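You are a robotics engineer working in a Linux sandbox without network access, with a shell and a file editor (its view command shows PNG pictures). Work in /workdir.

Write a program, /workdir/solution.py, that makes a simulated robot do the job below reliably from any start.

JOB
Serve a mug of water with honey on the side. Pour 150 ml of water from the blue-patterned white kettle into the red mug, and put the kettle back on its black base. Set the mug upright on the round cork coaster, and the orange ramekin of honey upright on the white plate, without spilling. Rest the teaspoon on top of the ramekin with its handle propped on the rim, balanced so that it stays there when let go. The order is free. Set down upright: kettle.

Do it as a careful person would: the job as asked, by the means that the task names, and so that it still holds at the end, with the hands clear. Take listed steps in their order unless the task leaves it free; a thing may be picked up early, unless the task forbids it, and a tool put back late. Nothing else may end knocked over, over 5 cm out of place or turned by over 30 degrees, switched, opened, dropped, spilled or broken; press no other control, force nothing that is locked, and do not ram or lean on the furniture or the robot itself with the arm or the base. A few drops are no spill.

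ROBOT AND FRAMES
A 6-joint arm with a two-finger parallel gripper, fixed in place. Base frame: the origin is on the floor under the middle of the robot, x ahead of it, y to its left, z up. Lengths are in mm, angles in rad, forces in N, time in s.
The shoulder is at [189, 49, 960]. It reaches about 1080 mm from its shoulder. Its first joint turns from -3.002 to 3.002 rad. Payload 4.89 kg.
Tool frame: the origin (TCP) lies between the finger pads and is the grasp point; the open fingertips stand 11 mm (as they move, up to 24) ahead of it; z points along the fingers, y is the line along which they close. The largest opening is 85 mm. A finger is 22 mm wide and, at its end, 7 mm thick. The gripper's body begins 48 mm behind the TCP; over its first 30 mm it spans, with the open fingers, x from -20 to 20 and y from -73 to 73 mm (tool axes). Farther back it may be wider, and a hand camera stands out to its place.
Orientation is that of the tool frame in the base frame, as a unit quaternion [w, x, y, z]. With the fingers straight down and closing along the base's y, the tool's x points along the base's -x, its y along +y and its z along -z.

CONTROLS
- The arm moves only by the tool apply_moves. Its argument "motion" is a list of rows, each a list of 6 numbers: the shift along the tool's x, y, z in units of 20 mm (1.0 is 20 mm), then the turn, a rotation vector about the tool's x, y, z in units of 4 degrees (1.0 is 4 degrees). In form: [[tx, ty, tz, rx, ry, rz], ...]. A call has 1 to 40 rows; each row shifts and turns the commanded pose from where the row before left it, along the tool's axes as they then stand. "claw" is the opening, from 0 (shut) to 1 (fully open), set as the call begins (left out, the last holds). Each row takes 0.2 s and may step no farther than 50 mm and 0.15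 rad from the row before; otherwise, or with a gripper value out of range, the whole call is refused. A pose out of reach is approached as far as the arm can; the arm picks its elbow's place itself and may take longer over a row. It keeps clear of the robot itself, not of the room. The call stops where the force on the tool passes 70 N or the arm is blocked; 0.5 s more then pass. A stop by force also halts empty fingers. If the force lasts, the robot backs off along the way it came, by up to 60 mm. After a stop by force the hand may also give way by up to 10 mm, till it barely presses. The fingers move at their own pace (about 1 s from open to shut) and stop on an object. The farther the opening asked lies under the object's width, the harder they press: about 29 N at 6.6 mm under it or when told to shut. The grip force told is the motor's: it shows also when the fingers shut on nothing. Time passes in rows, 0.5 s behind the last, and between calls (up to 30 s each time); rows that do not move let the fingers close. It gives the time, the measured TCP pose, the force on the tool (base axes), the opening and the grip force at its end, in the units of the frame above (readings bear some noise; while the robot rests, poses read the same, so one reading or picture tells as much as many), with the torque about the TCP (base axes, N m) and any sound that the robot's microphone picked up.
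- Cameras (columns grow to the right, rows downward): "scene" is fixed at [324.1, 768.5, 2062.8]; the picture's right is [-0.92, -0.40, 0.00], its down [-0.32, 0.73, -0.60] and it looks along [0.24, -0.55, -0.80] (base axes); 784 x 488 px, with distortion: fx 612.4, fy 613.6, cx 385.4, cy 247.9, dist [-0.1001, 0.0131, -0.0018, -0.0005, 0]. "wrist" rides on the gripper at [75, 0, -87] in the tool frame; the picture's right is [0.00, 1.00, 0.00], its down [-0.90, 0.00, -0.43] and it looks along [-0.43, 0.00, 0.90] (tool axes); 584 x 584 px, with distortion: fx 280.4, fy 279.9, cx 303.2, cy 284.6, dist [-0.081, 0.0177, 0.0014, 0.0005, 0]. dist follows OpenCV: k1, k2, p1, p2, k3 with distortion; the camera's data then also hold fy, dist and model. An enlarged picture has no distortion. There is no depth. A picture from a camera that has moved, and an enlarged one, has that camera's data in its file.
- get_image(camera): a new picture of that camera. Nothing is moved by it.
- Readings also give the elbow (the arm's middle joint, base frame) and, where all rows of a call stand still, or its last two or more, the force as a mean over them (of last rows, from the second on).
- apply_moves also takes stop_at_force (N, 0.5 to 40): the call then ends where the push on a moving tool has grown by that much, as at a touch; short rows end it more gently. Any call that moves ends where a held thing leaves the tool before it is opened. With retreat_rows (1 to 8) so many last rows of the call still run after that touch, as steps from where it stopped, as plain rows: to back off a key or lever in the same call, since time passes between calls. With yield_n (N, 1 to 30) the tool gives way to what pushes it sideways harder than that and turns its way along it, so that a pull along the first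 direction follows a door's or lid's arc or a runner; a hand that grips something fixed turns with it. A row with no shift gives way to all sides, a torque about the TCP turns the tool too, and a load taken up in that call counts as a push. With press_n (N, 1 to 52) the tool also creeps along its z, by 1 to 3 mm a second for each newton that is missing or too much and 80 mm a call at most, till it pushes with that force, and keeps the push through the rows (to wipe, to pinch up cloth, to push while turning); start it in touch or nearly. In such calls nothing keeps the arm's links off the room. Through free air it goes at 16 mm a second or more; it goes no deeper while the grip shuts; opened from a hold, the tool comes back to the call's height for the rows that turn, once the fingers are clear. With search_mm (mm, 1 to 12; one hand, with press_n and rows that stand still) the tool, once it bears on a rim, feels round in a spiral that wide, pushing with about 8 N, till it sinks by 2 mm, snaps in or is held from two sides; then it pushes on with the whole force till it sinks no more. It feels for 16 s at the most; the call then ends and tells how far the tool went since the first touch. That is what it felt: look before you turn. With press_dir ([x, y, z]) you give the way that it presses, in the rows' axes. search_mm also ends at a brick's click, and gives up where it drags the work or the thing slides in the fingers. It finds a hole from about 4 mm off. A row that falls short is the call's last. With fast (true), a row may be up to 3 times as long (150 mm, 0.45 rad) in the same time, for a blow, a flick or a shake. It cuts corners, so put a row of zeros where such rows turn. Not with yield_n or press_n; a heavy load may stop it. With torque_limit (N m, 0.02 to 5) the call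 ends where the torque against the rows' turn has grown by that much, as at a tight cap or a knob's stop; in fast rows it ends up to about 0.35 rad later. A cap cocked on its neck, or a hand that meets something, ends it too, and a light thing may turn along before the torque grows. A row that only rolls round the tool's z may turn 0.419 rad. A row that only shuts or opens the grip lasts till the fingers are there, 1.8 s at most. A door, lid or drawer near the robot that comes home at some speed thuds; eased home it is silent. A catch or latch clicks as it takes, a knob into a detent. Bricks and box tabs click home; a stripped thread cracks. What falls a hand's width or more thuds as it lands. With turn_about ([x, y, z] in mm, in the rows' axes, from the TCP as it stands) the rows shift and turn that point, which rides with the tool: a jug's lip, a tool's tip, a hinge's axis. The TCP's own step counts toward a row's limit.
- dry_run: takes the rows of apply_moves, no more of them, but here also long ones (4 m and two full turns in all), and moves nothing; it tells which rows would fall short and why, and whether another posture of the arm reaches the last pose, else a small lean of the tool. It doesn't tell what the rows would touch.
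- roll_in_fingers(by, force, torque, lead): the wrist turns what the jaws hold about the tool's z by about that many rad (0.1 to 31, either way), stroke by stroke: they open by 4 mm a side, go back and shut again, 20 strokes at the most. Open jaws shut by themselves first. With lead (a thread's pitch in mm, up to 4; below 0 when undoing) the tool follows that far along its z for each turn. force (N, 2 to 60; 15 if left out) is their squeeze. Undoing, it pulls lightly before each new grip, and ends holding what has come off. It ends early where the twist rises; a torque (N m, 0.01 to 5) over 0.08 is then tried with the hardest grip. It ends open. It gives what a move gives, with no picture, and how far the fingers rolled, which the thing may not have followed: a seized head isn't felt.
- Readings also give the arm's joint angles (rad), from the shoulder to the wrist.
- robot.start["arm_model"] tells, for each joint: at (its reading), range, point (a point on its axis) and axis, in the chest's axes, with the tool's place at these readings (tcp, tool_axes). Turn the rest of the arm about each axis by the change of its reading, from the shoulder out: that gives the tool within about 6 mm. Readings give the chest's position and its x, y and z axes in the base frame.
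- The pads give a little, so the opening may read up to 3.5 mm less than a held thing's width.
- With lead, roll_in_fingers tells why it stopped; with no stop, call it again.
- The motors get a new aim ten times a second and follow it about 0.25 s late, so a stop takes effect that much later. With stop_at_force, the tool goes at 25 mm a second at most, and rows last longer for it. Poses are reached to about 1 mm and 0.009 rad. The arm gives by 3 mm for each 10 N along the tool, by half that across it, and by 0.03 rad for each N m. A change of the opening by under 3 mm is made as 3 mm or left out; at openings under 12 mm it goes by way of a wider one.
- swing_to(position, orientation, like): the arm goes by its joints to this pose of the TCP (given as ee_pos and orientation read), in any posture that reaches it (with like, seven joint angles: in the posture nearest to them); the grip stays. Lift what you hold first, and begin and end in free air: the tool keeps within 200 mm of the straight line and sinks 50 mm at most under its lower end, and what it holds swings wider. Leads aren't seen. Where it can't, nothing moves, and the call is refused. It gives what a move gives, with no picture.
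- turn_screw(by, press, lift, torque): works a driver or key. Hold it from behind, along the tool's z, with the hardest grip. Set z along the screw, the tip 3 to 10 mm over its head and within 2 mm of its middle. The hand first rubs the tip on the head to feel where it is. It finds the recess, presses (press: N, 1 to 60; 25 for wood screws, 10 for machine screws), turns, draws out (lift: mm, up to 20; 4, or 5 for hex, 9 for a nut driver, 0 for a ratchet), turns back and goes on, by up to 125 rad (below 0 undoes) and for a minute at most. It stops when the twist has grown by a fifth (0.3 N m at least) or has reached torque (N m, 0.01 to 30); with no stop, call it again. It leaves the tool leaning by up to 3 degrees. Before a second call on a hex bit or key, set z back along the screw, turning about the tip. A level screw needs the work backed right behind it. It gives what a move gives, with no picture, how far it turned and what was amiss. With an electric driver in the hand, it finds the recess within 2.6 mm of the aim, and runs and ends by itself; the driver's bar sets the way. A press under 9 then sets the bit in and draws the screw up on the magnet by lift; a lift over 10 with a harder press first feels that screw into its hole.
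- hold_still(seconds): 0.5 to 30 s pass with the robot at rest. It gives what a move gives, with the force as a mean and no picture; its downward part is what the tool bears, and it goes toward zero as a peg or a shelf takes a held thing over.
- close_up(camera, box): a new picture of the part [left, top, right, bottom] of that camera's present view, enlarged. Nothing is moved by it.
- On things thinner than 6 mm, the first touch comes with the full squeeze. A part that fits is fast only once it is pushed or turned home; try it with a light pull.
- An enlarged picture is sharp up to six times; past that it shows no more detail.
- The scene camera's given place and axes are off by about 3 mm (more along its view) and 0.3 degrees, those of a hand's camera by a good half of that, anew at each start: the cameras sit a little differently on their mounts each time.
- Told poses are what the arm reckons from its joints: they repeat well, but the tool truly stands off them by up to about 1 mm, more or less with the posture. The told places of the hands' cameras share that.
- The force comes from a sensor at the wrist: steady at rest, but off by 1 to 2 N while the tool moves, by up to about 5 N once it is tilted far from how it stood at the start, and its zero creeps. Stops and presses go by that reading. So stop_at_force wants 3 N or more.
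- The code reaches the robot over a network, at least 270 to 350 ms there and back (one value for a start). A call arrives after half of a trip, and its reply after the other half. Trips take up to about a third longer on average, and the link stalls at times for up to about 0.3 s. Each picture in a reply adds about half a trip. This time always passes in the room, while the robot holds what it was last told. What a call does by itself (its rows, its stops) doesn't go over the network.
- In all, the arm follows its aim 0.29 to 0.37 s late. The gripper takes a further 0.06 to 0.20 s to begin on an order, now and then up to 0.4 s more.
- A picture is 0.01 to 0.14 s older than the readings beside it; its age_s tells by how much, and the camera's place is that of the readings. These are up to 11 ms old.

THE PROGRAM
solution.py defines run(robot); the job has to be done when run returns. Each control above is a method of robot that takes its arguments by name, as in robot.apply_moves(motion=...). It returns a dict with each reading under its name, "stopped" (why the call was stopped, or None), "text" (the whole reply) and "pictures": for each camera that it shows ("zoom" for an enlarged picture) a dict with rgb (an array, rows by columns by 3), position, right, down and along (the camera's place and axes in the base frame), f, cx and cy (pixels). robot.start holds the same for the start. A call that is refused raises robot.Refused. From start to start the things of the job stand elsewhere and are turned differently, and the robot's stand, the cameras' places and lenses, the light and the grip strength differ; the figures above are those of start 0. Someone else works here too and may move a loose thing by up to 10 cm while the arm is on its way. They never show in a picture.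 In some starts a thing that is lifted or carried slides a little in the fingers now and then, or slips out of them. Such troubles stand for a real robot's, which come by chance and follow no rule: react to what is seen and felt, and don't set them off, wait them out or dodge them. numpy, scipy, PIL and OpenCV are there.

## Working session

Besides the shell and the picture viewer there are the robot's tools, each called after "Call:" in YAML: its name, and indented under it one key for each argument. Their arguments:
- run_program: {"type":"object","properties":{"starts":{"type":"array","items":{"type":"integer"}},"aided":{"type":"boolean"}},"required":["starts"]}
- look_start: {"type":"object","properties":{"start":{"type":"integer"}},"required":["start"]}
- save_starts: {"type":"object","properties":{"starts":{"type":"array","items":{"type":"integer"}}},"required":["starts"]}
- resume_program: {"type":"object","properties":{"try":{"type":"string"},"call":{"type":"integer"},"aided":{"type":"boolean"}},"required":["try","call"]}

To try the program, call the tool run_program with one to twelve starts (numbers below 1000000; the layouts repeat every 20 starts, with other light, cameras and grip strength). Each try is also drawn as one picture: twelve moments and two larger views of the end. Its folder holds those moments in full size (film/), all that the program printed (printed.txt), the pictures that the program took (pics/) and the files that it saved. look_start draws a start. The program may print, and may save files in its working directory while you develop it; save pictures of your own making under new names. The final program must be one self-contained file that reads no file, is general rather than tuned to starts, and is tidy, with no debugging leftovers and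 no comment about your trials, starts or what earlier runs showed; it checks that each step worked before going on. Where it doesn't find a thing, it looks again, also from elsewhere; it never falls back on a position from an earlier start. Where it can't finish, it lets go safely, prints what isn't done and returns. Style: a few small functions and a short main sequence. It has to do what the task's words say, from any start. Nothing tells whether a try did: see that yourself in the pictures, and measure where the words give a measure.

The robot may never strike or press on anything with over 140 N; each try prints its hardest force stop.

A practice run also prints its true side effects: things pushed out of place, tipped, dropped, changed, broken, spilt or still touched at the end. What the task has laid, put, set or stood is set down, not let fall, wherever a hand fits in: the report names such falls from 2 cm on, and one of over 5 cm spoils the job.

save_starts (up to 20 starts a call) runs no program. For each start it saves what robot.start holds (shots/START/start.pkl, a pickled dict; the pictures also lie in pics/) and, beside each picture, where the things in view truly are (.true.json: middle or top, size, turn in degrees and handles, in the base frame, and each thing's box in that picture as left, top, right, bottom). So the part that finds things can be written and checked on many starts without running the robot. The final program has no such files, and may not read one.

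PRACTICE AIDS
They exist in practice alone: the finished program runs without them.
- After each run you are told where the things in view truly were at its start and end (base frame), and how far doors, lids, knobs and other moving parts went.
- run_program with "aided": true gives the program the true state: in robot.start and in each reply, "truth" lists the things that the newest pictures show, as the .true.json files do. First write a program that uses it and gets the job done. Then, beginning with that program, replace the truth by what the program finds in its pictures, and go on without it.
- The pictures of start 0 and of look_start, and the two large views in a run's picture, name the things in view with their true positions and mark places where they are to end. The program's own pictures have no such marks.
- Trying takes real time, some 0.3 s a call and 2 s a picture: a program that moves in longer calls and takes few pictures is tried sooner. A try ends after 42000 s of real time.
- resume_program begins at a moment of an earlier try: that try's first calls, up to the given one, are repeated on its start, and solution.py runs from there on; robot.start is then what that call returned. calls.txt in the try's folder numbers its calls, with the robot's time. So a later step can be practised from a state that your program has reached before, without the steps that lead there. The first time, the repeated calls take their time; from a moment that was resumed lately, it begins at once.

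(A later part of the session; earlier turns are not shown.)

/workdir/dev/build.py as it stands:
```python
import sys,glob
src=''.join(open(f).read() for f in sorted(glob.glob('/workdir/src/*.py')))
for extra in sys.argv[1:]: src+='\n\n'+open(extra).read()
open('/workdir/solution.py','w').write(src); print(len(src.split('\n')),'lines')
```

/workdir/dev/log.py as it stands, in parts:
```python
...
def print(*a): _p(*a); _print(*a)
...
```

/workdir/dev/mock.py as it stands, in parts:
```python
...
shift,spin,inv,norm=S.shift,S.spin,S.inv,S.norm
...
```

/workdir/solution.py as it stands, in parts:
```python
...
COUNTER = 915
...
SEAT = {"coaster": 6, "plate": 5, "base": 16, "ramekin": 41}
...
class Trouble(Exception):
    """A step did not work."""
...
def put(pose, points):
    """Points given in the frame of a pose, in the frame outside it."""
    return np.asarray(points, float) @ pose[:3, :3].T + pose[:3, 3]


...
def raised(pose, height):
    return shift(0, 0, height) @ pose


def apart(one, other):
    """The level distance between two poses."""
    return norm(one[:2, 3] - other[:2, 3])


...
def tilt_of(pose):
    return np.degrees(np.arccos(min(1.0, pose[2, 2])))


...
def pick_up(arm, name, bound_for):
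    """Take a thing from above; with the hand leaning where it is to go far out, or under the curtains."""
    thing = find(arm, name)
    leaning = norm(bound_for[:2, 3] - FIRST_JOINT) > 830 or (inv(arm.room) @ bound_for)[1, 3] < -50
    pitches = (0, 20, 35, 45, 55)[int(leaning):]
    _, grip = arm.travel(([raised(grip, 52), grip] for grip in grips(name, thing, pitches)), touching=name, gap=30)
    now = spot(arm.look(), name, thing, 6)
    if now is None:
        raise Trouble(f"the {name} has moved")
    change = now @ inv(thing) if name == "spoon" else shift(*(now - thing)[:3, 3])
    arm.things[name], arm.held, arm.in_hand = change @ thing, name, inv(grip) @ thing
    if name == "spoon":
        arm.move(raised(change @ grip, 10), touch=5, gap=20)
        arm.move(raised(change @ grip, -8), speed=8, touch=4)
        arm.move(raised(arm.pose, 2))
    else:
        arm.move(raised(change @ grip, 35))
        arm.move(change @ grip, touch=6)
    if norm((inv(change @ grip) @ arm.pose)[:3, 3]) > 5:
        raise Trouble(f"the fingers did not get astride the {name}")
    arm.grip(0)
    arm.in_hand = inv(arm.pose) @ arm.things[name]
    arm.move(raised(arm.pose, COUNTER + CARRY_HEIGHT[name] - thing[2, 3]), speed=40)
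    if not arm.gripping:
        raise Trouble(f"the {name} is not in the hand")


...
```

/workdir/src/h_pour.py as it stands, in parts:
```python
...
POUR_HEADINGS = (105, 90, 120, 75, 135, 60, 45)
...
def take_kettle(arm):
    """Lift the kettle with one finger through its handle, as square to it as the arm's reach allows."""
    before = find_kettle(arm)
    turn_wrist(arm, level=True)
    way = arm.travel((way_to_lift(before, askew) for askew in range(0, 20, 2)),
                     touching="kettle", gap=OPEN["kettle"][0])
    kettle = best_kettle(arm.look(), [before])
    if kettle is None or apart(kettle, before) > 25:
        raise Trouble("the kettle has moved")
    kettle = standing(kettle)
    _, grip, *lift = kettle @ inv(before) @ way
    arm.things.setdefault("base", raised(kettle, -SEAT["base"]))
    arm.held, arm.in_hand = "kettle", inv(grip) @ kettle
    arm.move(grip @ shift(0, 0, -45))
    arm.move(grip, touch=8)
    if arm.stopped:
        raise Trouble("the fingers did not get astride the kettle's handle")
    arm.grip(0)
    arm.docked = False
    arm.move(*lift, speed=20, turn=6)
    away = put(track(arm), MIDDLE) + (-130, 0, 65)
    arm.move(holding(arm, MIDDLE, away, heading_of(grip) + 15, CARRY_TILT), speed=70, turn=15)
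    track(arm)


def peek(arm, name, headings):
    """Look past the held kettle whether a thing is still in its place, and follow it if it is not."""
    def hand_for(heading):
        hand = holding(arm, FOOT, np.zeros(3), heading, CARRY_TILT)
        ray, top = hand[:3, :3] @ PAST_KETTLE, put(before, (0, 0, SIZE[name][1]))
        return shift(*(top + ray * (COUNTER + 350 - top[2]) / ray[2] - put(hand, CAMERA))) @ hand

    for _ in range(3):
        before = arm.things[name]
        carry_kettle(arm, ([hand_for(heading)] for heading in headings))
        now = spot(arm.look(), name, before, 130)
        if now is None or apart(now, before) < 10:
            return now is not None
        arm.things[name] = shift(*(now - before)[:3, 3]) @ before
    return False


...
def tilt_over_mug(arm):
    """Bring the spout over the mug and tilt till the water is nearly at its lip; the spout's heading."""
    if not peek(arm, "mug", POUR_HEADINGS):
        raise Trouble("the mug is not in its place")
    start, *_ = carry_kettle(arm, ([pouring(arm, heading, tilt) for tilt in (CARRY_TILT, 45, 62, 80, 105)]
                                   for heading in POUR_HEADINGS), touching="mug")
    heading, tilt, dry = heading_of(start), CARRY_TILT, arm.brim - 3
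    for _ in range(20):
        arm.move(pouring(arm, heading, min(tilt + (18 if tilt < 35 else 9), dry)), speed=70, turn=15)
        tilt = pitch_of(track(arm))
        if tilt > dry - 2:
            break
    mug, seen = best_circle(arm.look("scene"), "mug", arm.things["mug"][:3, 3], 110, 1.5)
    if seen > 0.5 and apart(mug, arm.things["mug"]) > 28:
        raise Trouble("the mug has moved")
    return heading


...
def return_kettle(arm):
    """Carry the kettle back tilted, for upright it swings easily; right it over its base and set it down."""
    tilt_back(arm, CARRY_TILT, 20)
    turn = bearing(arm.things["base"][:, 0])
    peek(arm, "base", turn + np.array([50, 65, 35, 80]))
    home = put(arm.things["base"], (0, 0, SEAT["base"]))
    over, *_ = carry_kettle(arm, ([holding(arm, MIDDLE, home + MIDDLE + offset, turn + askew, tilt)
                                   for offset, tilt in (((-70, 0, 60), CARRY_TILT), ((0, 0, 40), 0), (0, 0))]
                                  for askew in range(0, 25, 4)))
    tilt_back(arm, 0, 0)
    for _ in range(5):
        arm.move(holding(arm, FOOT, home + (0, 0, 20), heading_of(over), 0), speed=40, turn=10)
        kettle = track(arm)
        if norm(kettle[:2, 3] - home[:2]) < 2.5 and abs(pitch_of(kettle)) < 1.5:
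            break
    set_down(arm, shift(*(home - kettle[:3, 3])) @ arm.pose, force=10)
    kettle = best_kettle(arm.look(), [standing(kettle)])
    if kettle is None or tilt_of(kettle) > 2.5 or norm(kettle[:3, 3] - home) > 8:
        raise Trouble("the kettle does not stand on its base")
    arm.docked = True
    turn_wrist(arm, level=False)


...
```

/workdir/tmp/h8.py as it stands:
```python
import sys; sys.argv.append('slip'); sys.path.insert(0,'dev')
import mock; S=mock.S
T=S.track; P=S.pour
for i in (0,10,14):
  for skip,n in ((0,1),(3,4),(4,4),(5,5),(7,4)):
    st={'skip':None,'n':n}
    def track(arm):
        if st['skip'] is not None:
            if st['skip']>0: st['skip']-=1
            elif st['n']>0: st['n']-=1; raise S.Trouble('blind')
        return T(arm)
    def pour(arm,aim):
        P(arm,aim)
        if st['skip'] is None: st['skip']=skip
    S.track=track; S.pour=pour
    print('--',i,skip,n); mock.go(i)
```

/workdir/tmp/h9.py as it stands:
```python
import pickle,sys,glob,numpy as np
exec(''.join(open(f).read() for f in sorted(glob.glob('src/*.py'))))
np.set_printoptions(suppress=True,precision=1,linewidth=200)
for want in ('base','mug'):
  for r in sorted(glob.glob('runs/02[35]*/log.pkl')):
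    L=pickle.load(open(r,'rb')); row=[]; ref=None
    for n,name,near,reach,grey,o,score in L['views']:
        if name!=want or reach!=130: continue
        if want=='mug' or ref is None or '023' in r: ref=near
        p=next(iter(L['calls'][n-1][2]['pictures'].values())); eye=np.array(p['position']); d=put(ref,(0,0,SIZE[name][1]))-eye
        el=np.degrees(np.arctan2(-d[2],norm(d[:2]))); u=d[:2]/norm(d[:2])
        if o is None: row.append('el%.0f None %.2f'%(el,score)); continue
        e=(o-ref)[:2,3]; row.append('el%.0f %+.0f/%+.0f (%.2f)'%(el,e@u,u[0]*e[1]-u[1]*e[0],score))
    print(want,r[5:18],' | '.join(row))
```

```bash
cd /workdir; ls -d runs/02[345]*; python3 tmp/h9.py; grep -n -E "==|spot base|kettle \[|Trouble|WATER" runs/025*1030*/log.txt | sed -n 1,400p | grep -n -E "peek|spot base|Trouble|return_kettle|set_down|WATER" | cut -c1-200
```

```text
runs/023_start1000
runs/023_start1001
runs/023_start1002
runs/023_start1006
runs/023_start1008
runs/023_start1009
runs/023_start1010
runs/023_start1011
runs/023_start1013
runs/023_start1015
runs/023_start1017
runs/023_start1019
runs/024_start1010
runs/025_start1021
runs/025_start1023
runs/025_start1024
runs/025_start1025
runs/025_start1027
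runs/025_start1030
runs/025_start1032
runs/025_start1033
runs/025_start1034
runs/025_start1036
runs/025_start1037
runs/025_start1038
base 023_start1000 el44 -1/+5 (0.53) | el43 +1/+3 (0.53)
base 023_start1001 el42 -1/+1 (0.50) | el43 -3/+0 (0.50)
base 023_start1002 el44 -0/+0 (0.65) | el43 -1/+1 (0.65)
base 023_start1006 el44 +1/+0 (0.60) | el43 -0/-1 (0.59)
base 023_start1008 el44 +5/-3 (0.61) | el42 +6/-3 (0.56) | el44 +2/-2 (0.65) | el44 +1/-1 (0.63)
base 023_start1009 el40 -1/-1 (0.53) | el41 -0/-1 (0.55) | el41 +0/-1 (0.55)
base 023_start1010 el41 -2/+2 (0.43) | el33 -4/+2 (0.41)
base 023_start1011 el42 +0/+3 (0.59) | el43 -2/+3 (0.56)
base 023_start1013 el44 +2/+0 (0.61) | el43 +3/-2 (0.64)
base 023_start1015 el37 -1/-1 (0.55) | el41 -4/+2 (0.60)
base 023_start1017 el42 +1/+1 (0.54) | el42 -1/+1 (0.51) | el42 -3/+4 (0.53)
base 023_start1019 el40 -3/+2 (0.53) | el44 -3/+2 (0.53) | el43 -5/+2 (0.55) | el44 -6/+2 (0.55)
base 025_start1021 el37 +2/+3 (0.59) | el35 +1/+3 (0.57)
base 025_start1023 el38 +5/-1 (0.69) | el38 +4/-1 (0.71)
base 025_start1024 el32 -1/-4 (0.49) | el32 -2/-3 (0.47)
base 025_start1025 el35 -2/-3 (0.63) | el35 -2/-3 (0.61) | el35 -2/-3 (0.62)
base 025_start1027 el38 -5/-0 (0.53) | el40 -4/+0 (0.55)
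base 025_start1030 el31 -15/+1 (0.41) | el30 -15/+1 (0.43) | el39 -10/+3 (0.43) | el36 -11/+1 (0.48) | el38 -13/+1 (0.42) | el38 -13/-0 (0.44)
base 025_start1032 el36 +4/+1 (0.65) | el35 +3/+1 (0.61) | el35 +3/+1 (0.60)
base 025_start1033 el37 +5/-1 (0.66) | el38 +5/-1 (0.69)
base 025_start1034 el36 +1/+3 (0.56) | el35 +2/+3 (0.57)
base 025_start1036 el37 -5/+2 (0.62) | el38 -6/+3 (0.60)
base 025_start1037 el36 -7/+1 (0.60) | el36 -6/+1 (0.62) | el34 -7/+1 (0.58)
base 025_start1038 el37 -4/+0 (0.52) | el34 -6/+0 (0.48)
mug 023_start1000 el38 +1/+4 (0.94) | el38 +1/+5 (0.90)
mug 023_start1001 el38 -2/+1 (0.92) | el38 -2/+1 (0.87)
mug 023_start1002 el36 -1/+2 (0.95) | el36 -1/+2 (0.92)
mug 023_start1006 el37 +3/+1 (0.93) | el37 +3/+1 (0.90)
mug 023_start1008 el37 +8/-3 (0.92) | el37 +9/-3 (0.88) | el38 +8/-3 (0.88) | el38 +9/-3 (0.85)
mug 023_start1009 el36 -0/-1 (0.84) | el36 +0/-1 (0.83) | el37 -0/-1 (0.80)
mug 023_start1010 el40 +1/-2 (0.89)
mug 023_start1011 el39 +2/+6 (0.95) | el40 +2/+6 (0.93)
mug 023_start1013 el38 -1/+6 (0.93) | el38 -0/+6 (0.89)
mug 023_start1015 el35 -4/+1 (0.94) | el37 -5/+2 (0.95)
mug 023_start1017 el40 -1/+2 (0.97) | el40 -1/+2 (0.96) | el39 -1/+2 (0.91)
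mug 023_start1019 el36 -3/+5 (0.95) | el38 -3/+5 (0.97) | el37 -3/+5 (0.93) | el38 -3/+5 (0.96)
mug 025_start1021 el37 +5/+0 (0.86) | el37 +5/+1 (0.82)
mug 025_start1023 el39 +3/-2 (0.94) | el38 +3/-2 (0.92)
mug 025_start1024 el37 -2/-2 (0.81) | el37 -2/-1 (0.75)
mug 025_start1025 el38 -4/-1 (0.92) | el37 -4/-1 (0.90) | el37 -4/-1 (0.85)
mug 025_start1027 el39 -3/+3 (0.84) | el42 -2/+4 (0.84)
mug 025_start1030 el40 -6/+2 (0.89) | el39 -6/+2 (0.84)
mug 025_start1032 el37 +3/+1 (0.89) | el37 +3/+1 (0.82) | el38 +3/+1 (0.87)
mug 025_start1033 el37 +3/-4 (0.87) | el37 +3/-4 (0.89)
mug 025_start1034 el38 +2/+4 (0.80) | el37 +2/+4 (0.74)
mug 025_start1036 el38 -3/+4 (0.93) | el39 -2/+4 (0.86)
mug 025_start1037 el38 -4/+1 (0.90) | el38 -4/+1 (0.88) | el37 -4/+1 (0.87)
mug 025_start1038 el38 -3/+2 (0.77) | el37 -3/+2 (0.72)
5:13: 18  37.0 == set_down wall 77 []
8:26: 36  73.2 == set_down wall 144 []
10:31: 44  86.3 WATER 0.0 view 57.8
18:43: 58 122.3 == peek wall 272 ['mug']
38:87:104 230.5 == return_kettle wall 2749 []
44:93:112 247.2 == peek wall 3059 ['base']
46:96:116 255.7 spot base 130 score 0.41 [1056.2   73.4  915. ] 
48:99:120 263.7 spot base 130 score 0.43 [1057.1   76.3  915. ] 
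53:105:127 283.6 == set_down wall 3679 []
55:108:131 295.1 Trouble: the kettle does not stand on its base
61:117:147 336.8 == return_kettle wall 4721 []
63:119:147 336.8 == peek wall 4721 ['base']
65:122:151 346.6 spot base 130 score 0.43 [1061.2   74.9  915. ] 
71:129:160 371.4 == set_down wall 5291 []
75:137:173 399.0 WATER 52.0 view 58.0
83:149:187 435.3 == peek wall 6060 ['mug']
99:189:229 528.8 == return_kettle wall 7715 []
105:196:237 545.8 == peek wall 7907 ['base']
107:199:241 552.7 spot base 130 score 0.48 [1060.5   73.4  915. ] 
112:205:248 573.2 == set_down wall 7983 []
114:208:252 584.0 Trouble: the kettle does not stand on its base
120:217:268 629.6 == return_kettle wall 8111 []
122:219:268 629.6 == peek wall 8111 ['base']
124:222:272 639.7 spot base 130 score 0.42 [1058.7   73.1  915. ] 
129:228:279 661.1 == set_down wall 8209 []
131:231:283 672.8 Trouble: the kettle does not stand on its base
137:240:299 715.2 == return_kettle wall 8350 []
139:242:299 715.2 == peek wall 8350 ['base']
141:245:303 725.6 spot base 130 score 0.44 [1058.2   71.9  915. ] 
146:251:310 747.8 == set_down wall 8465 []
148:254:314 759.7 Trouble: the kettle does not stand on its base
152:264:329 792.7 == set_down wall 8593 []
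157:299:368 851.8 == set_down wall 8739 []
```

```bash
cd /workdir; sed -n '28,48p;93,135p;196,256p' runs/025_start1030/log.txt | cut -c1-220; cat runs/025_start1030/printed.txt | tail -30
```

```text
 41  84.3 spot mug 140 score 1.00 [745.7 402.5 915. ] 
 41  84.3 == measure wall 170 []
 44  86.3 spot mug 8 score 1.00 [746.  403.4 915. ] 
 44  86.3 WATER 0.0 view 57.8
 44  86.3 The mug holds 0 ml
 44  86.3 == take_kettle wall 177 []
 47  91.0 kettle [1069.9   70.2  933. ] tilt 0.6 pitch -0.6 beta 1.0 tcp [-509.8 -111.3  201.4] phi -90.2 psi 89.2 lean 30.7 gap 30.0 agree 0.92 
 47  91.0 spot_kettle (array([1069.9,   70.2,  931. ]), np.float64(37.0))
 51 105.3 kettle [1071.2   71.3  928.6] tilt 0.0 pitch 0.0 beta 37.0 tcp [-127.5   96.5  118.3] phi 55.4 psi 2.2 lean 1.0 gap 54.0 agree 0.96 
 53 110.5     apply_moves  None [970.3, 3.2, 1046.8] F [-1.0, 1.4, -1.2] gap 54.0 0.0 []
 54 112.8     apply_moves  None [969.1, 2.2, 1044.8] F [-4.0, -1.4, -1.1] gap 36.0 19.6 []
 56 116.5 kettle [1063.6   70.1  971.5] tilt 4.1 pitch 4.1 beta 39.2 tcp [-123.     6.   113.6] phi 49.6 psi -0.2 lean -0.2 gap 39.6 agree 0.91 
 58 122.3 kettle [ 917.4   51.1 1041.9] tilt 20.4 pitch 20.4 beta 55.0 tcp [-123.1    6.3  112. ] phi 48.7 psi -1.7 lean -0.9 gap 40.0 agree 0.92 
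 58 122.3 == pour wall 272 []
 58 122.3 == tilt_over_mug wall 272 []
 58 122.3 == peek wall 272 ['mug']
 60 135.4       load 1236.2 roll 68.81
 61 135.4 kettle [ 473.4  455.1 1051. ] tilt 20.2 pitch 20.2 beta 121.9 tcp [-123.1    7.2  112.1] phi 48.6 psi -2.1 lean -0.3 gap 40.4 agree 0.90 
 62 135.4 spot mug 130 score 0.89 [738.9 403.1 915. ] 
 64 147.3       load 1256.6 roll 68.29
 65 147.3 kettle [ 802.   219.8 1082.5] tilt 19.5 pitch 19.5 beta 106.0 tcp [-123.1    7.1  112.8] phi 48.8 psi -0.9 lean 0.2 gap 40.4 agree 0.91 
112 247.2 == peek wall 3059 ['base']
114 255.7       load 1195.4 roll 91.71
115 255.7 kettle [ 575.4  203.3 1026.4] tilt 20.7 pitch 20.6 beta 119.8 tcp [-123.8    9.1  129. ] phi 71.0 psi -3.4 lean -1.3 gap 32.8 agree 0.95 
116 255.7 spot base 130 score 0.41 [1056.2   73.4  915. ] 
118 263.7       load 1217.9 roll 91.21
119 263.7 kettle [ 608.9  327.2 1026.7] tilt 19.6 pitch 19.6 beta 104.4 tcp [-124.     8.6  129.5] phi 71.6 psi -2.8 lean -0.7 gap 33.2 agree 0.95 
120 263.7 spot base 130 score 0.43 [1057.1   76.3  915. ] 
122 274.9       load 1436.2 roll 91.28
123 274.9 kettle [967.1  44.9 996. ] tilt 21.3 pitch 21.2 beta 63.3 tcp [-123.9    8.6  128.8] phi 70.0 psi -2.9 lean -1.4 gap 33.2 agree 0.94 
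123 274.9 == tilt_back wall 3512 [0.0, 0.0]
125 278.8 kettle [983.8  74.1 987.4] tilt 1.4 pitch -1.4 beta 64.6 tcp [-123.4    8.4  129.8] phi 70.5 psi -3.5 lean -1.6 gap 33.2 agree 0.96 
127 283.6 kettle [1056.2   74.9  953.8] tilt 0.8 pitch -0.6 beta 64.8 tcp [-123.5    8.6  128.8] phi 70.1 psi -3.9 lean -1.9 gap 33.6 agree 0.96 
127 283.6 == set_down wall 3679 []
128 289.1     apply_moves STOP stopped in row 14: the force on the tool changed by as much as was asked; the commanded pose now lies on the row's line, as far along as the tool got [997.1, -36.8, 1056.2] F [-0.7, 0.3, -8
131 295.1 kettle [1066.1   69.7  928.1] tilt 0.2 pitch -0.0 beta 59.2 tcp [-127.7   76.3  126.1] phi 69.7 psi 1.5 lean -1.7 gap 54.0 agree 0.96 
131 295.1 Trouble: the kettle does not stand on its base
133 303.0 == take_kettle wall 4051 []
136 306.3 kettle [1064.6   67.5  932.7] tilt 0.2 pitch -0.2 beta 22.9 tcp [-509.7   88.7  199.5] phi -89.5 psi 66.5 lean 30.1 gap 54.0 agree 0.99 
136 306.3 spot_kettle (array([1064.6,   67.5,  931. ]), np.float64(58.9))
140 319.2 kettle [1066.3   69.6  929. ] tilt 0.1 pitch -0.1 beta 58.9 tcp [-124.    97.8  117.4] phi 55.0 psi 0.3 lean 0.1 gap 54.0 agree 0.95 
142 324.3     apply_moves  None [998.0, -31.9, 1046.3] F [-1.3, 2.7, -0.9] gap 54.0 0.0 []
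143 326.8     apply_moves  None [997.4, -32.7, 1045.0] F [-3.9, 0.0, -0.9] gap 36.4 19.8 []
145 331.4 kettle [1061.5   67.3  973.6] tilt 2.7 pitch 2.7 beta 60.6 tcp [-122.     6.6  114.1] phi 51.2 psi -1.4 lean 0.1 gap 39.6 agree 0.92 
147 336.8 kettle [ 923.5   40.7 1044. ] tilt 20.6 pitch 20.5 beta 75.6 tcp [-123.1    6.7  112.7] phi 50.3 psi -1.7 lean -0.2 gap 39.6 agree 0.90 
147 336.8 == return_kettle wall 4721 []
147 336.8 == tilt_back wall 4721 [20.0, 20.0]
147 336.8 == peek wall 4721 ['base']
149 346.6       load 1283.2 roll 70.51
150 346.6 kettle [ 734.3  218.1 1045.8] tilt 20.5 pitch 20.5 beta 103.3 tcp [-122.5    7.3  113.1] phi 50.0 psi -1.6 lean 0.2 gap 40.0 agree 0.91 
151 346.6 spot base 130 score 0.43 [1061.2   74.9  915. ] 
153 358.4       load 1612.6 roll 70.27
154 358.4 kettle [961.4  51.6 994.6] tilt 20.9 pitch 20.9 beta 37.5 tcp [-123.3    7.   113.2] phi 49.4 psi -0.0 lean 0.5 gap 40.4 agree 0.92 
154 358.4 == tilt_back wall 5096 [0.0, 0.0]
156 362.9 kettle [985.8  72.9 985.3] tilt 0.8 pitch -0.3 beta 37.8 tcp [-123.4    7.3  112.2] phi 48.1 psi -0.9 lean -0.3 gap 40.4 agree 0.93 
158 368.1 kettle [1058.2   74.9  954.1] tilt 1.0 pitch -1.0 beta 37.9 tcp [-123.4    6.7  113.1] phi 48.4 psi -0.7 lean -0.1 gap 40.8 agree 0.93 
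160 371.4 kettle [1057.    72.9  951.2] tilt 0.2 pitch -0.2 beta 37.4 tcp [-123.3    6.8  113.2] phi 48.5 psi -0.3 lean -0.0 gap 40.8 agree 0.93 
160 371.4 == set_down wall 5291 []
161 376.6     apply_moves STOP stopped in row 11: the force on the tool changed by as much as was asked; the commanded pose now lies on the row's line, as far along as the tool got [953.4, 2.3, 1048.2] F [-2.0, -1.0, -11
164 382.6 kettle [1054.8   68.8  933.9] tilt 2.1 pitch 1.9 beta 34.4 tcp [-126.7   74.3  108.2] phi 46.3 psi 2.6 lean -1.0 gap 54.0 agree 0.96 
166 391.1 == bring_mug wall 5545 []
168 393.7 spot coaster 140 score 0.66 [591.5 216.8 915. ] 
170 397.0 spot mug 140 score 0.99 [746.1 402.9 915. ] 
170 397.0 == measure wall 5618 []
237 545.8 == peek wall 7907 ['base']
239 552.7       load 1149.5 roll 72.25
240 552.7 kettle [ 698.6  226.3 1055.2] tilt 22.3 pitch 22.3 beta 102.4 tcp [-124.2   10.   102.5] phi 49.9 psi -1.4 lean -3.0 gap 31.6 agree 0.96 
241 552.7 spot base 130 score 0.48 [1060.5   73.4  915. ] 
243 564.3       load 1486.1 roll 69.89
244 564.3 kettle [959.3  50.8 994.7] tilt 21.2 pitch 21.2 beta 36.0 tcp [-123.9    9.1  102.2] phi 48.6 psi -0.1 lean -2.7 gap 32.4 agree 0.96 
244 564.3 == tilt_back wall 7958 [0.0, 0.0]
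246 568.4 kettle [981.9  70.5 982.7] tilt 1.3 pitch 1.1 beta 37.6 tcp [-123.3    8.8  101.4] phi 45.8 psi -0.6 lean -3.3 gap 33.6 agree 0.96 
248 573.2 kettle [1056.8   75.4  953.1] tilt 0.7 pitch -0.7 beta 38.4 tcp [-123.1    9.4  101.7] phi 46.2 psi -1.7 lean -3.5 gap 34.0 agree 0.96 
248 573.2 == set_down wall 7983 []
249 578.7     apply_moves STOP stopped in row 13: the force on the tool changed by as much as was asked; the commanded pose now lies on the row's line, as far along as the tool got [955.2, 3.8, 1028.5] F [1.0, 2.9, -13.2
252 584.0 kettle [1063.3   65.5  929.9] tilt 0.7 pitch 0.6 beta 32.9 tcp [-131.4   76.6   94.9] phi 44.6 psi 3.8 lean -3.0 gap 54.0 agree 0.97 
252 584.0 Trouble: the kettle does not stand on its base
254 593.5 == take_kettle wall 8024 []
257 596.9 kettle [1067.1   65.8  931.8] tilt 0.8 pitch 0.5 beta 357.2 tcp [-501.8 -142.5  192.7] phi -90.8 psi 93.1 lean 29.4 gap 54.0 agree 0.90 
257 596.9 spot_kettle (array([1067.1,   65.8,  931. ]), np.float64(33.1))
261 611.9 kettle [1062.7   65.9  929.9] tilt 0.6 pitch 0.5 beta 32.9 tcp [-125.3   93.2  119.4] phi 54.3 psi 4.5 lean 1.8 gap 54.0 agree 0.97 
263 617.0     apply_moves  None [956.9, 4.0, 1047.6] F [-1.6, 1.3, -1.3] gap 54.0 0.1 []
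264 619.3     apply_moves  None [956.9, 4.6, 1045.5] F [-0.9, 1.7, -4.7] gap 36.4 18.7 []
266 623.8 kettle [1054.8   69.5  975.6] tilt 2.2 pitch 2.1 beta 36.2 tcp [-123.1    5.5  113.7] phi 51.8 psi 0.6 lean -0.3 gap 38.8 agree 0.93 
268 629.6 kettle [ 907.    49.  1045.9] tilt 20.0 pitch 20.0 beta 51.5 tcp [-123.3    4.9  113.8] phi 51.5 psi -0.2 lean -0.8 gap 38.8 agree 0.90 
268 629.6 == return_kettle wall 8111 []
268 629.6 == tilt_back wall 8111 [20.0, 20.0]
268 629.6 == peek wall 8111 ['base']
270 639.7       load 1162.8 roll 71.74
271 639.7 kettle [ 718.3  223.  1046.2] tilt 20.1 pitch 20.1 beta 102.7 tcp [-123.1    5.4  114. ] phi 51.6 psi -0.9 lean -0.7 gap 39.2 agree 0.92 
272 639.7 spot base 130 score 0.42 [1058.7   73.1  915. ] 
274 650.9       load 1505.5 roll 71.82
275 650.9 kettle [959.6  52.  994.5] tilt 21.5 pitch 21.5 beta 36.9 tcp [-123.     5.6  113.2] phi 50.3 psi 0.0 lean -1.0 gap 39.2 agree 0.92 
275 650.9 == tilt_back wall 8175 [0.0, 0.0]
277 655.7 kettle [985.6  73.8 985.7] tilt 1.1 pitch -1.0 beta 37.8 tcp [-122.4    5.7  112.6] phi 49.8 psi -0.9 lean -1.5 gap 39.6 agree 0.92 
279 661.1 kettle [1054.8   75.4  952.3] tilt 0.5 pitch 0.1 beta 38.5 tcp [-123.     5.9  112.4] phi 49.0 psi -1.5 lean -2.1 gap 39.6 agree 0.90 
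279 661.1 == set_down wall 8209 []
280 667.0     apply_moves STOP stopped in row 14: the force on the tool changed by as much as was asked; the commanded pose now lies on the row's line, as far along as the tool got [956.4, 0.9, 1040.8] F [-1.4, 0.4, -7.8
283 672.8 kettle [1063.9   65.8  929.5] tilt 0.3 pitch 0.3 beta 32.9 tcp [-130.3   74.2  108.8] phi 48.6 psi 4.1 lean -1.4 gap 54.4 agree 0.97 
283 672.8 Trouble: the kettle does not stand on its base
285 681.6 == take_kettle wall 8258 []
288 684.7 kettle [1063.7   63.6  932.5] tilt 0.4 pitch 0.1 beta 356.2 tcp [-494.8 -148.3  196.9] phi -90.0 psi 93.8 lean 30.1 gap 54.4 agree 0.90 
288 684.7 spot_kettle (array([1063.7,   63.6,  931. ]), np.float64(32.2))
292 698.5 kettle [1063.3   64.7  929.1] tilt 0.5 pitch 0.5 beta 32.1 tcp [-129.1   94.6  120.5] phi 54.4 psi 4.1 lean 1.6 gap 54.4 agree 0.94 
294 703.8     apply_moves  None [956.3, 4.6, 1046.9] F [-2.0, 1.0, -1.4] gap 54.4 0.0 []
295 706.1     apply_moves  None [956.3, 4.4, 1045.4] F [-1.5, 1.5, -3.2] gap 36.4 18.6 []
297 709.6 kettle [1056.7   69.2  975. ] tilt 1.7 pitch 1.7 beta 35.6 tcp [-122.9    6.   114.5] phi 52.0 psi 0.2 lean -0.2 gap 38.8 agree 0.93 
299 715.2 kettle [ 905.9   48.7 1045.9] tilt 20.3 pitch 20.3 beta 52.4 tcp [-123.2    6.2  113.9] phi 51.5 psi -1.4 lean -0.9 gap 38.8 agree 0.91 
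299 715.2 == return_kettle wall 8350 []
299 715.2 == tilt_back wall 8350 [20.0, 20.0]
299 715.2 == peek wall 8350 ['base']
301 725.6       load 1210.7 roll 71.73
302 725.6 kettle [ 718.6  223.1 1045.4] tilt 20.5 pitch 20.4 beta 103.0 tcp [-123.     6.6  113.5] phi 51.3 psi -1.4 lean -0.9 gap 39.2 agree 0.94 
303 725.6 spot base 130 score 0.44 [1058.2   71.9  915. ] 
305 736.8       load 1426.0 roll 71.30
306 736.8 kettle [960.9  52.5 995.4] tilt 20.9 pitch 20.9 beta 37.1 tcp [-123.2    6.3  113.2] phi 50.4 psi -0.8 lean -0.9 gap 39.2 agree 0.91 
306 736.8 == tilt_back wall 8422 [0.0, 0.0]
308 741.6 kettle [986.2  73.  986.1] tilt 0.9 pitch -0.7 beta 38.0 tcp [-122.5    6.6  113.3] phi 49.6 psi -1.1 lean -1.3 gap 39.6 agree 0.91 
310 747.8 kettle [1058.4   74.1  954.2] tilt 1.0 pitch -1.0 beta 38.1 tcp [-122.8    5.8  114. ] phi 49.9 psi -0.8 lean -1.1 gap 40.0 agree 0.90 
310 747.8 == set_down wall 8465 []
311 753.7     apply_moves STOP stopped in row 14: the force on the tool changed by as much as was asked; the commanded pose now lies on the row's line, as far along as the tool got [953.6, 0.8, 1040.8] F [-0.5, 0.7, -8.2
314 759.7 kettle [1063.    64.6  929.9] tilt 0.2 pitch 0.2 beta 32.2 tcp [-131.4   74.5  108.5] phi 49.0 psi 4.8 lean -1.4 gap 54.4 agree 0.97 
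314 759.7 Trouble: the kettle does not stand on its base
316 770.1 == serve wall 8533 ['mug', 'coaster']
318 772.9 spot coaster 140 score 0.69 [591.2 217.  915. ] 
The mug holds 0 ml
Trouble: the kettle does not stand on its base
The mug holds 52 ml
Trouble: the kettle does not stand on its base
Trouble: the kettle does not stand on its base
Trouble: the kettle does not stand on its base
Not done: water in the mug, kettle on its base
```

View /workdir/tmp/a.png

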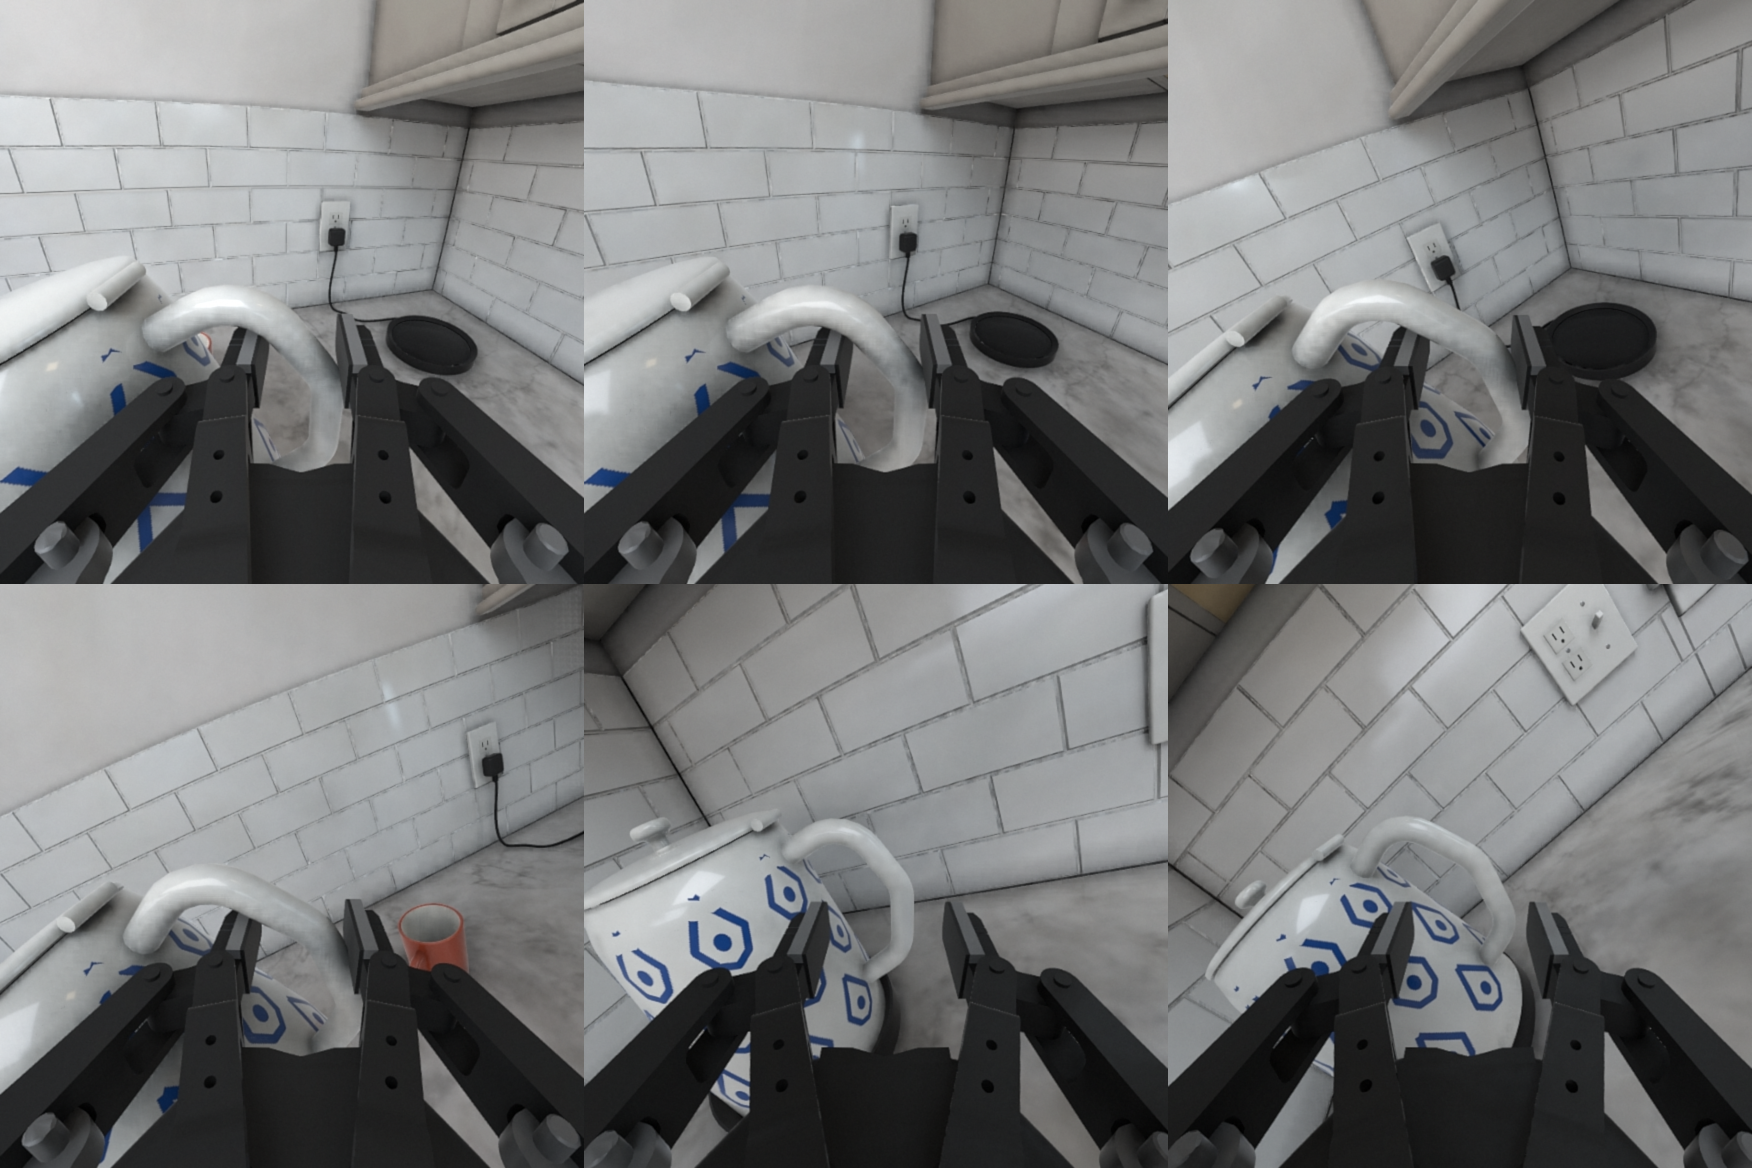

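```bash
cd /workdir; cat > tmp/k1.py <<'E'
import re,glob,numpy as np
for r in sorted(glob.glob('runs/02[35]*/log.txt')):
    lines=open(r).read().split('\n'); out=[]; state=None; first=None
    for l in lines:
        if '== return_kettle' in l: state='ret'
        if '== take_kettle' in l: state='take'
        if state=='ret' and '== set_down' in l: state='down'
        if state=='take' and 'spot_kettle' in l and 'None' not in l: state='near'; continue
        m=re.search(r' kettle \[([^\]]*)\] tilt ([\d.]+)',l)
        if m and state in('down','near'):
            p=np.array(m[1].split(),float)
            if first is None: first=p
            out.append('%s %+.0f,%+.0f z%.0f t%s'%('D' if state=='down' else 'T',*(p-first)[:2],p[2],m[2])); state=None
    print(r[5:18],' | '.join(out))
E
python3 tmp/k1.py; grep -h "Trouble" runs/02[35]*/printed.txt | sort | uniq -c
```

```text
023_start1000 T +0,+0 z932 t0.4 | D -1,+0 z931 t0.1 | T -2,+0 z931 t0.3 | D -2,-1 z931 t0.0
023_start1001 T +0,+0 z931 t0.1 | D +2,+1 z931 t0.1 | T +2,+1 z931 t0.1 | D +3,-0 z931 t0.1
023_start1002 T +0,+0 z932 t0.2 | D +2,-1 z932 t0.2 | T +1,-1 z932 t0.1 | D +1,-1 z932 t0.1
023_start1006 T +0,+0 z932 t0.1 | D +3,+0 z932 t0.2 | T +2,+0 z932 t0.2 | D +2,+1 z932 t0.1
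023_start1008 T +0,+0 z933 t0.1 | D -0,+1 z933 t0.1 | T -0,+1 z933 t0.1 | D +4,-1 z933 t0.1 | T +4,-1 z933 t0.1 | D +4,-2 z933 t0.0 | T +5,-2 z934 t0.3 | D +8,-2 z934 t0.9
023_start1009 T +0,+0 z932 t0.1 | D -0,+0 z932 t0.2 | T -0,+0 z933 t0.1 | D -2,+0 z932 t0.3 | T -1,-0 z932 t0.2 | D -0,-1 z932 t0.1
023_start1010 T +0,+0 z930 t0.2
023_start1011 T +0,+0 z931 t0.1 | D +3,-1 z932 t0.4 | T +3,-1 z932 t0.4 | D +4,-1 z932 t0.3
023_start1013 T +0,+0 z932 t0.2 | D +0,+2 z933 t0.6 | T -0,+2 z932 t0.3 | D +0,+2 z933 t0.5
023_start1015 T +0,+0 z932 t0.2 | D +4,-3 z931 t0.2 | T +4,-3 z932 t0.2 | D +4,-2 z932 t0.1
023_start1017 T +0,+0 z932 t0.1 | D +3,+0 z932 t0.6 | T +2,-0 z932 t0.1 | D +4,-2 z932 t0.2 | T +4,-2 z932 t0.2 | D +4,-2 z931 t0.1
023_start1019 T +0,+0 z930 t0.4 | D -2,+1 z930 t0.2 | T -1,+1 z930 t0.3 | D +1,+1 z930 t0.2 | T +1,+2 z930 t0.2 | D +2,+2 z930 t0.2 | T +2,+2 z930 t0.2 | D +5,+1 z930 t0.3
025_start1021 T +0,+0 z932 t0.1 | D +0,+0 z932 t0.1 | T +1,+0 z932 t0.2 | D +0,+1 z932 t0.2
025_start1023 T +0,+0 z932 t0.1 | D -1,+2 z932 t0.3 | T -0,+2 z933 t0.3 | D +2,-0 z932 t0.1
025_start1024 T +0,+0 z932 t0.1 | D +0,+1 z932 t0.3 | T +0,+0 z932 t0.1 | D -2,-0 z933 t0.3
025_start1025 T +0,+0 z932 t0.2 | D +2,+0 z932 t0.3 | T +2,-1 z932 t0.3 | D +1,-0 z931 t0.1 | T +1,-1 z931 t0.2 | D +1,-2 z931 t0.2
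025_start1027 T +0,+0 z931 t0.1 | D +1,-0 z932 t0.4 | T +1,-0 z931 t0.1 | D +0,+0 z932 t0.3
025_start1030 T +0,+0 z929 t0.0 | D -5,-2 z928 t0.2 | T -5,-2 z929 t0.1 | D -16,-2 z934 t2.1 | T -17,-4 z933 t2.6 | D -8,-6 z930 t0.7 | T -8,-5 z930 t0.6 | D -7,-6 z930 t0.3 | T -8,-7 z929 t0.5 | D -8,-7 z930 t0.2
025_start1032 T +0,+0 z930 t0.4 | D -1,+1 z930 t0.3 | T -0,+1 z930 t0.2 | D -1,+3 z930 t0.2 | T -1,+3 z930 t0.3 | D +3,-1 z930 t0.3
025_start1033 T +0,+0 z932 t0.1 | D -2,+2 z932 t0.2 | T -2,+2 z932 t0.3 | D +1,-0 z932 t0.1
025_start1034 T +0,+0 z933 t0.4 | D +2,-1 z933 t0.1 | T +2,-2 z933 t0.4 | D +2,+1 z933 t0.4
025_start1036 T +0,+0 z930 t0.2 | D +0,+1 z930 t0.2 | T -0,+1 z930 t0.1 | D +3,-1 z930 t0.3
025_start1037 T +0,+0 z930 t0.1 | D -1,+0 z929 t0.3 | T -1,-0 z930 t0.1 | D +4,-2 z930 t0.2 | T +3,-2 z930 t0.1 | D +2,-0 z930 t0.1
025_start1038 T +0,+0 z932 t0.1 | D +1,-1 z933 t0.0 | T +0,-2 z932 t0.1 | D -1,+0 z932 t0.1
      1 Trouble: the arm fell short: None
      2 Trouble: the arm fell short: stopped in row 2: the arm was blocked; the commanded pose is now the measured one
      1 Trouble: the arm fell short: stopped in row 6: the arm was blocked; the commanded pose is now the measured one
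      1 Trouble: the arm fell short: stopped in row 8: the held thing left the tool; the commanded pose is now the measured one
      1 Trouble: the arm fell short: stopped in row 9: the held thing left the tool; the commanded pose is now the measured one
      4 Trouble: the kettle does not stand on its base
      4 Trouble: the kettle is not in the hand
      1 Trouble: the mug has moved
      1 Trouble: the spoon is not in the hand
     15 Trouble: there is no clear way
```

```bash
cd /workdir; cp -r src src_old6; python3 - <<'E'
p='src/h_pour.py'; s=open(p).read()
def rep(a,b):
    global s
    assert s.count(a)==1,a
    s=s.replace(a,b)
rep('''def peek(arm, name, headings):
    """Look past the held kettle whether a thing is still in its place, and follow it if it is not."""
''','''def peek(arm, name, headings, leeway):
    """Look past the held kettle for a thing; where it seems to be, or None.

    So flat a view is rough, so the thing's known place is kept unless it seems off by more than the leeway.
    """
''')
rep('''        if now is None or apart(now, before) < 10:
            return now is not None
        arm.things[name] = shift(*(now - before)[:3, 3]) @ before
    return False
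''','''        if now is None:
            break
        now = shift(*(now - before)[:3, 3]) @ before
        if apart(now, before) < leeway:
            return now
        arm.things[name] = now
    return None
''')
rep('''    if not peek(arm, "mug", POUR_HEADINGS):
''','''    if peek(arm, "mug", POUR_HEADINGS, 14) is None:
''')
rep('''    peek(arm, "base", turn + np.array([50, 65, 35, 80]))
    home = put(arm.things["base"], (0, 0, SEAT["base"]))
''','''    seen = peek(arm, "base", turn + np.array([50, 65, 35, 80]), 22)
    base = arm.things["base"]
    home = put(base, (0, 0, SEAT["base"]))
''')
rep('''    if kettle is None or tilt_of(kettle) > 2.5 or norm(kettle[:3, 3] - home) > 8:
        raise Trouble("the kettle does not stand on its base")
''','''    if kettle is None or tilt_of(kettle) > 1.5 or apart(kettle, base) > 18 or abs(kettle[2, 3] - home[2]) > 6:
        arm.things["base"] = base if seen is None else seen
        raise Trouble("the kettle does not stand on its base")
''')
rep('''    arm.things.setdefault("base", raised(kettle, -SEAT["base"]))
''','''    arm.things.setdefault("base", raised(kettle, COUNTER - kettle[2, 3]))
''')
open(p,'w').write(s)
E
grep -n "peek" dev/*.py tmp/h6.py tmp/h8.py | head; python3 dev/build.py; awk 'length>120' solution.py; time python3 dev/mock.py 0 10 slip | grep -v holds | cut -c1-200
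```

```text
dev/log.py:65:for _n in ("serve", "pick_up", "carry_to", "set_down", "bring_mug", "take_kettle", "peek", "measure", "pour", "tilt_over_mug", "tilt_back", "return_kettle"): _enter(_n)
1098 lines
Done
0 (0.44, 'move') time 544 calls 209 pics 117 ml 141 plan 3s carry_kettle:kettle[r2,1,0 ] carry_kettle:kettle[r1,1,0 ] carry_kettle:kettle[r3,1,0 ]
Done
10 (0.33, 'take_kettle') time 542 calls 204 pics 116 ml 141 plan 5s take_kettle:None[r1,1,0 ] carry_kettle:kettle[r2,1,0 ] carry_kettle:kettle[r3,1,0 ] carry_kettle:kettle[r1,1,0 ] take_kettle:None[r2
real	0m9.193s
user	0m9.243s
sys	0m0.038s
```

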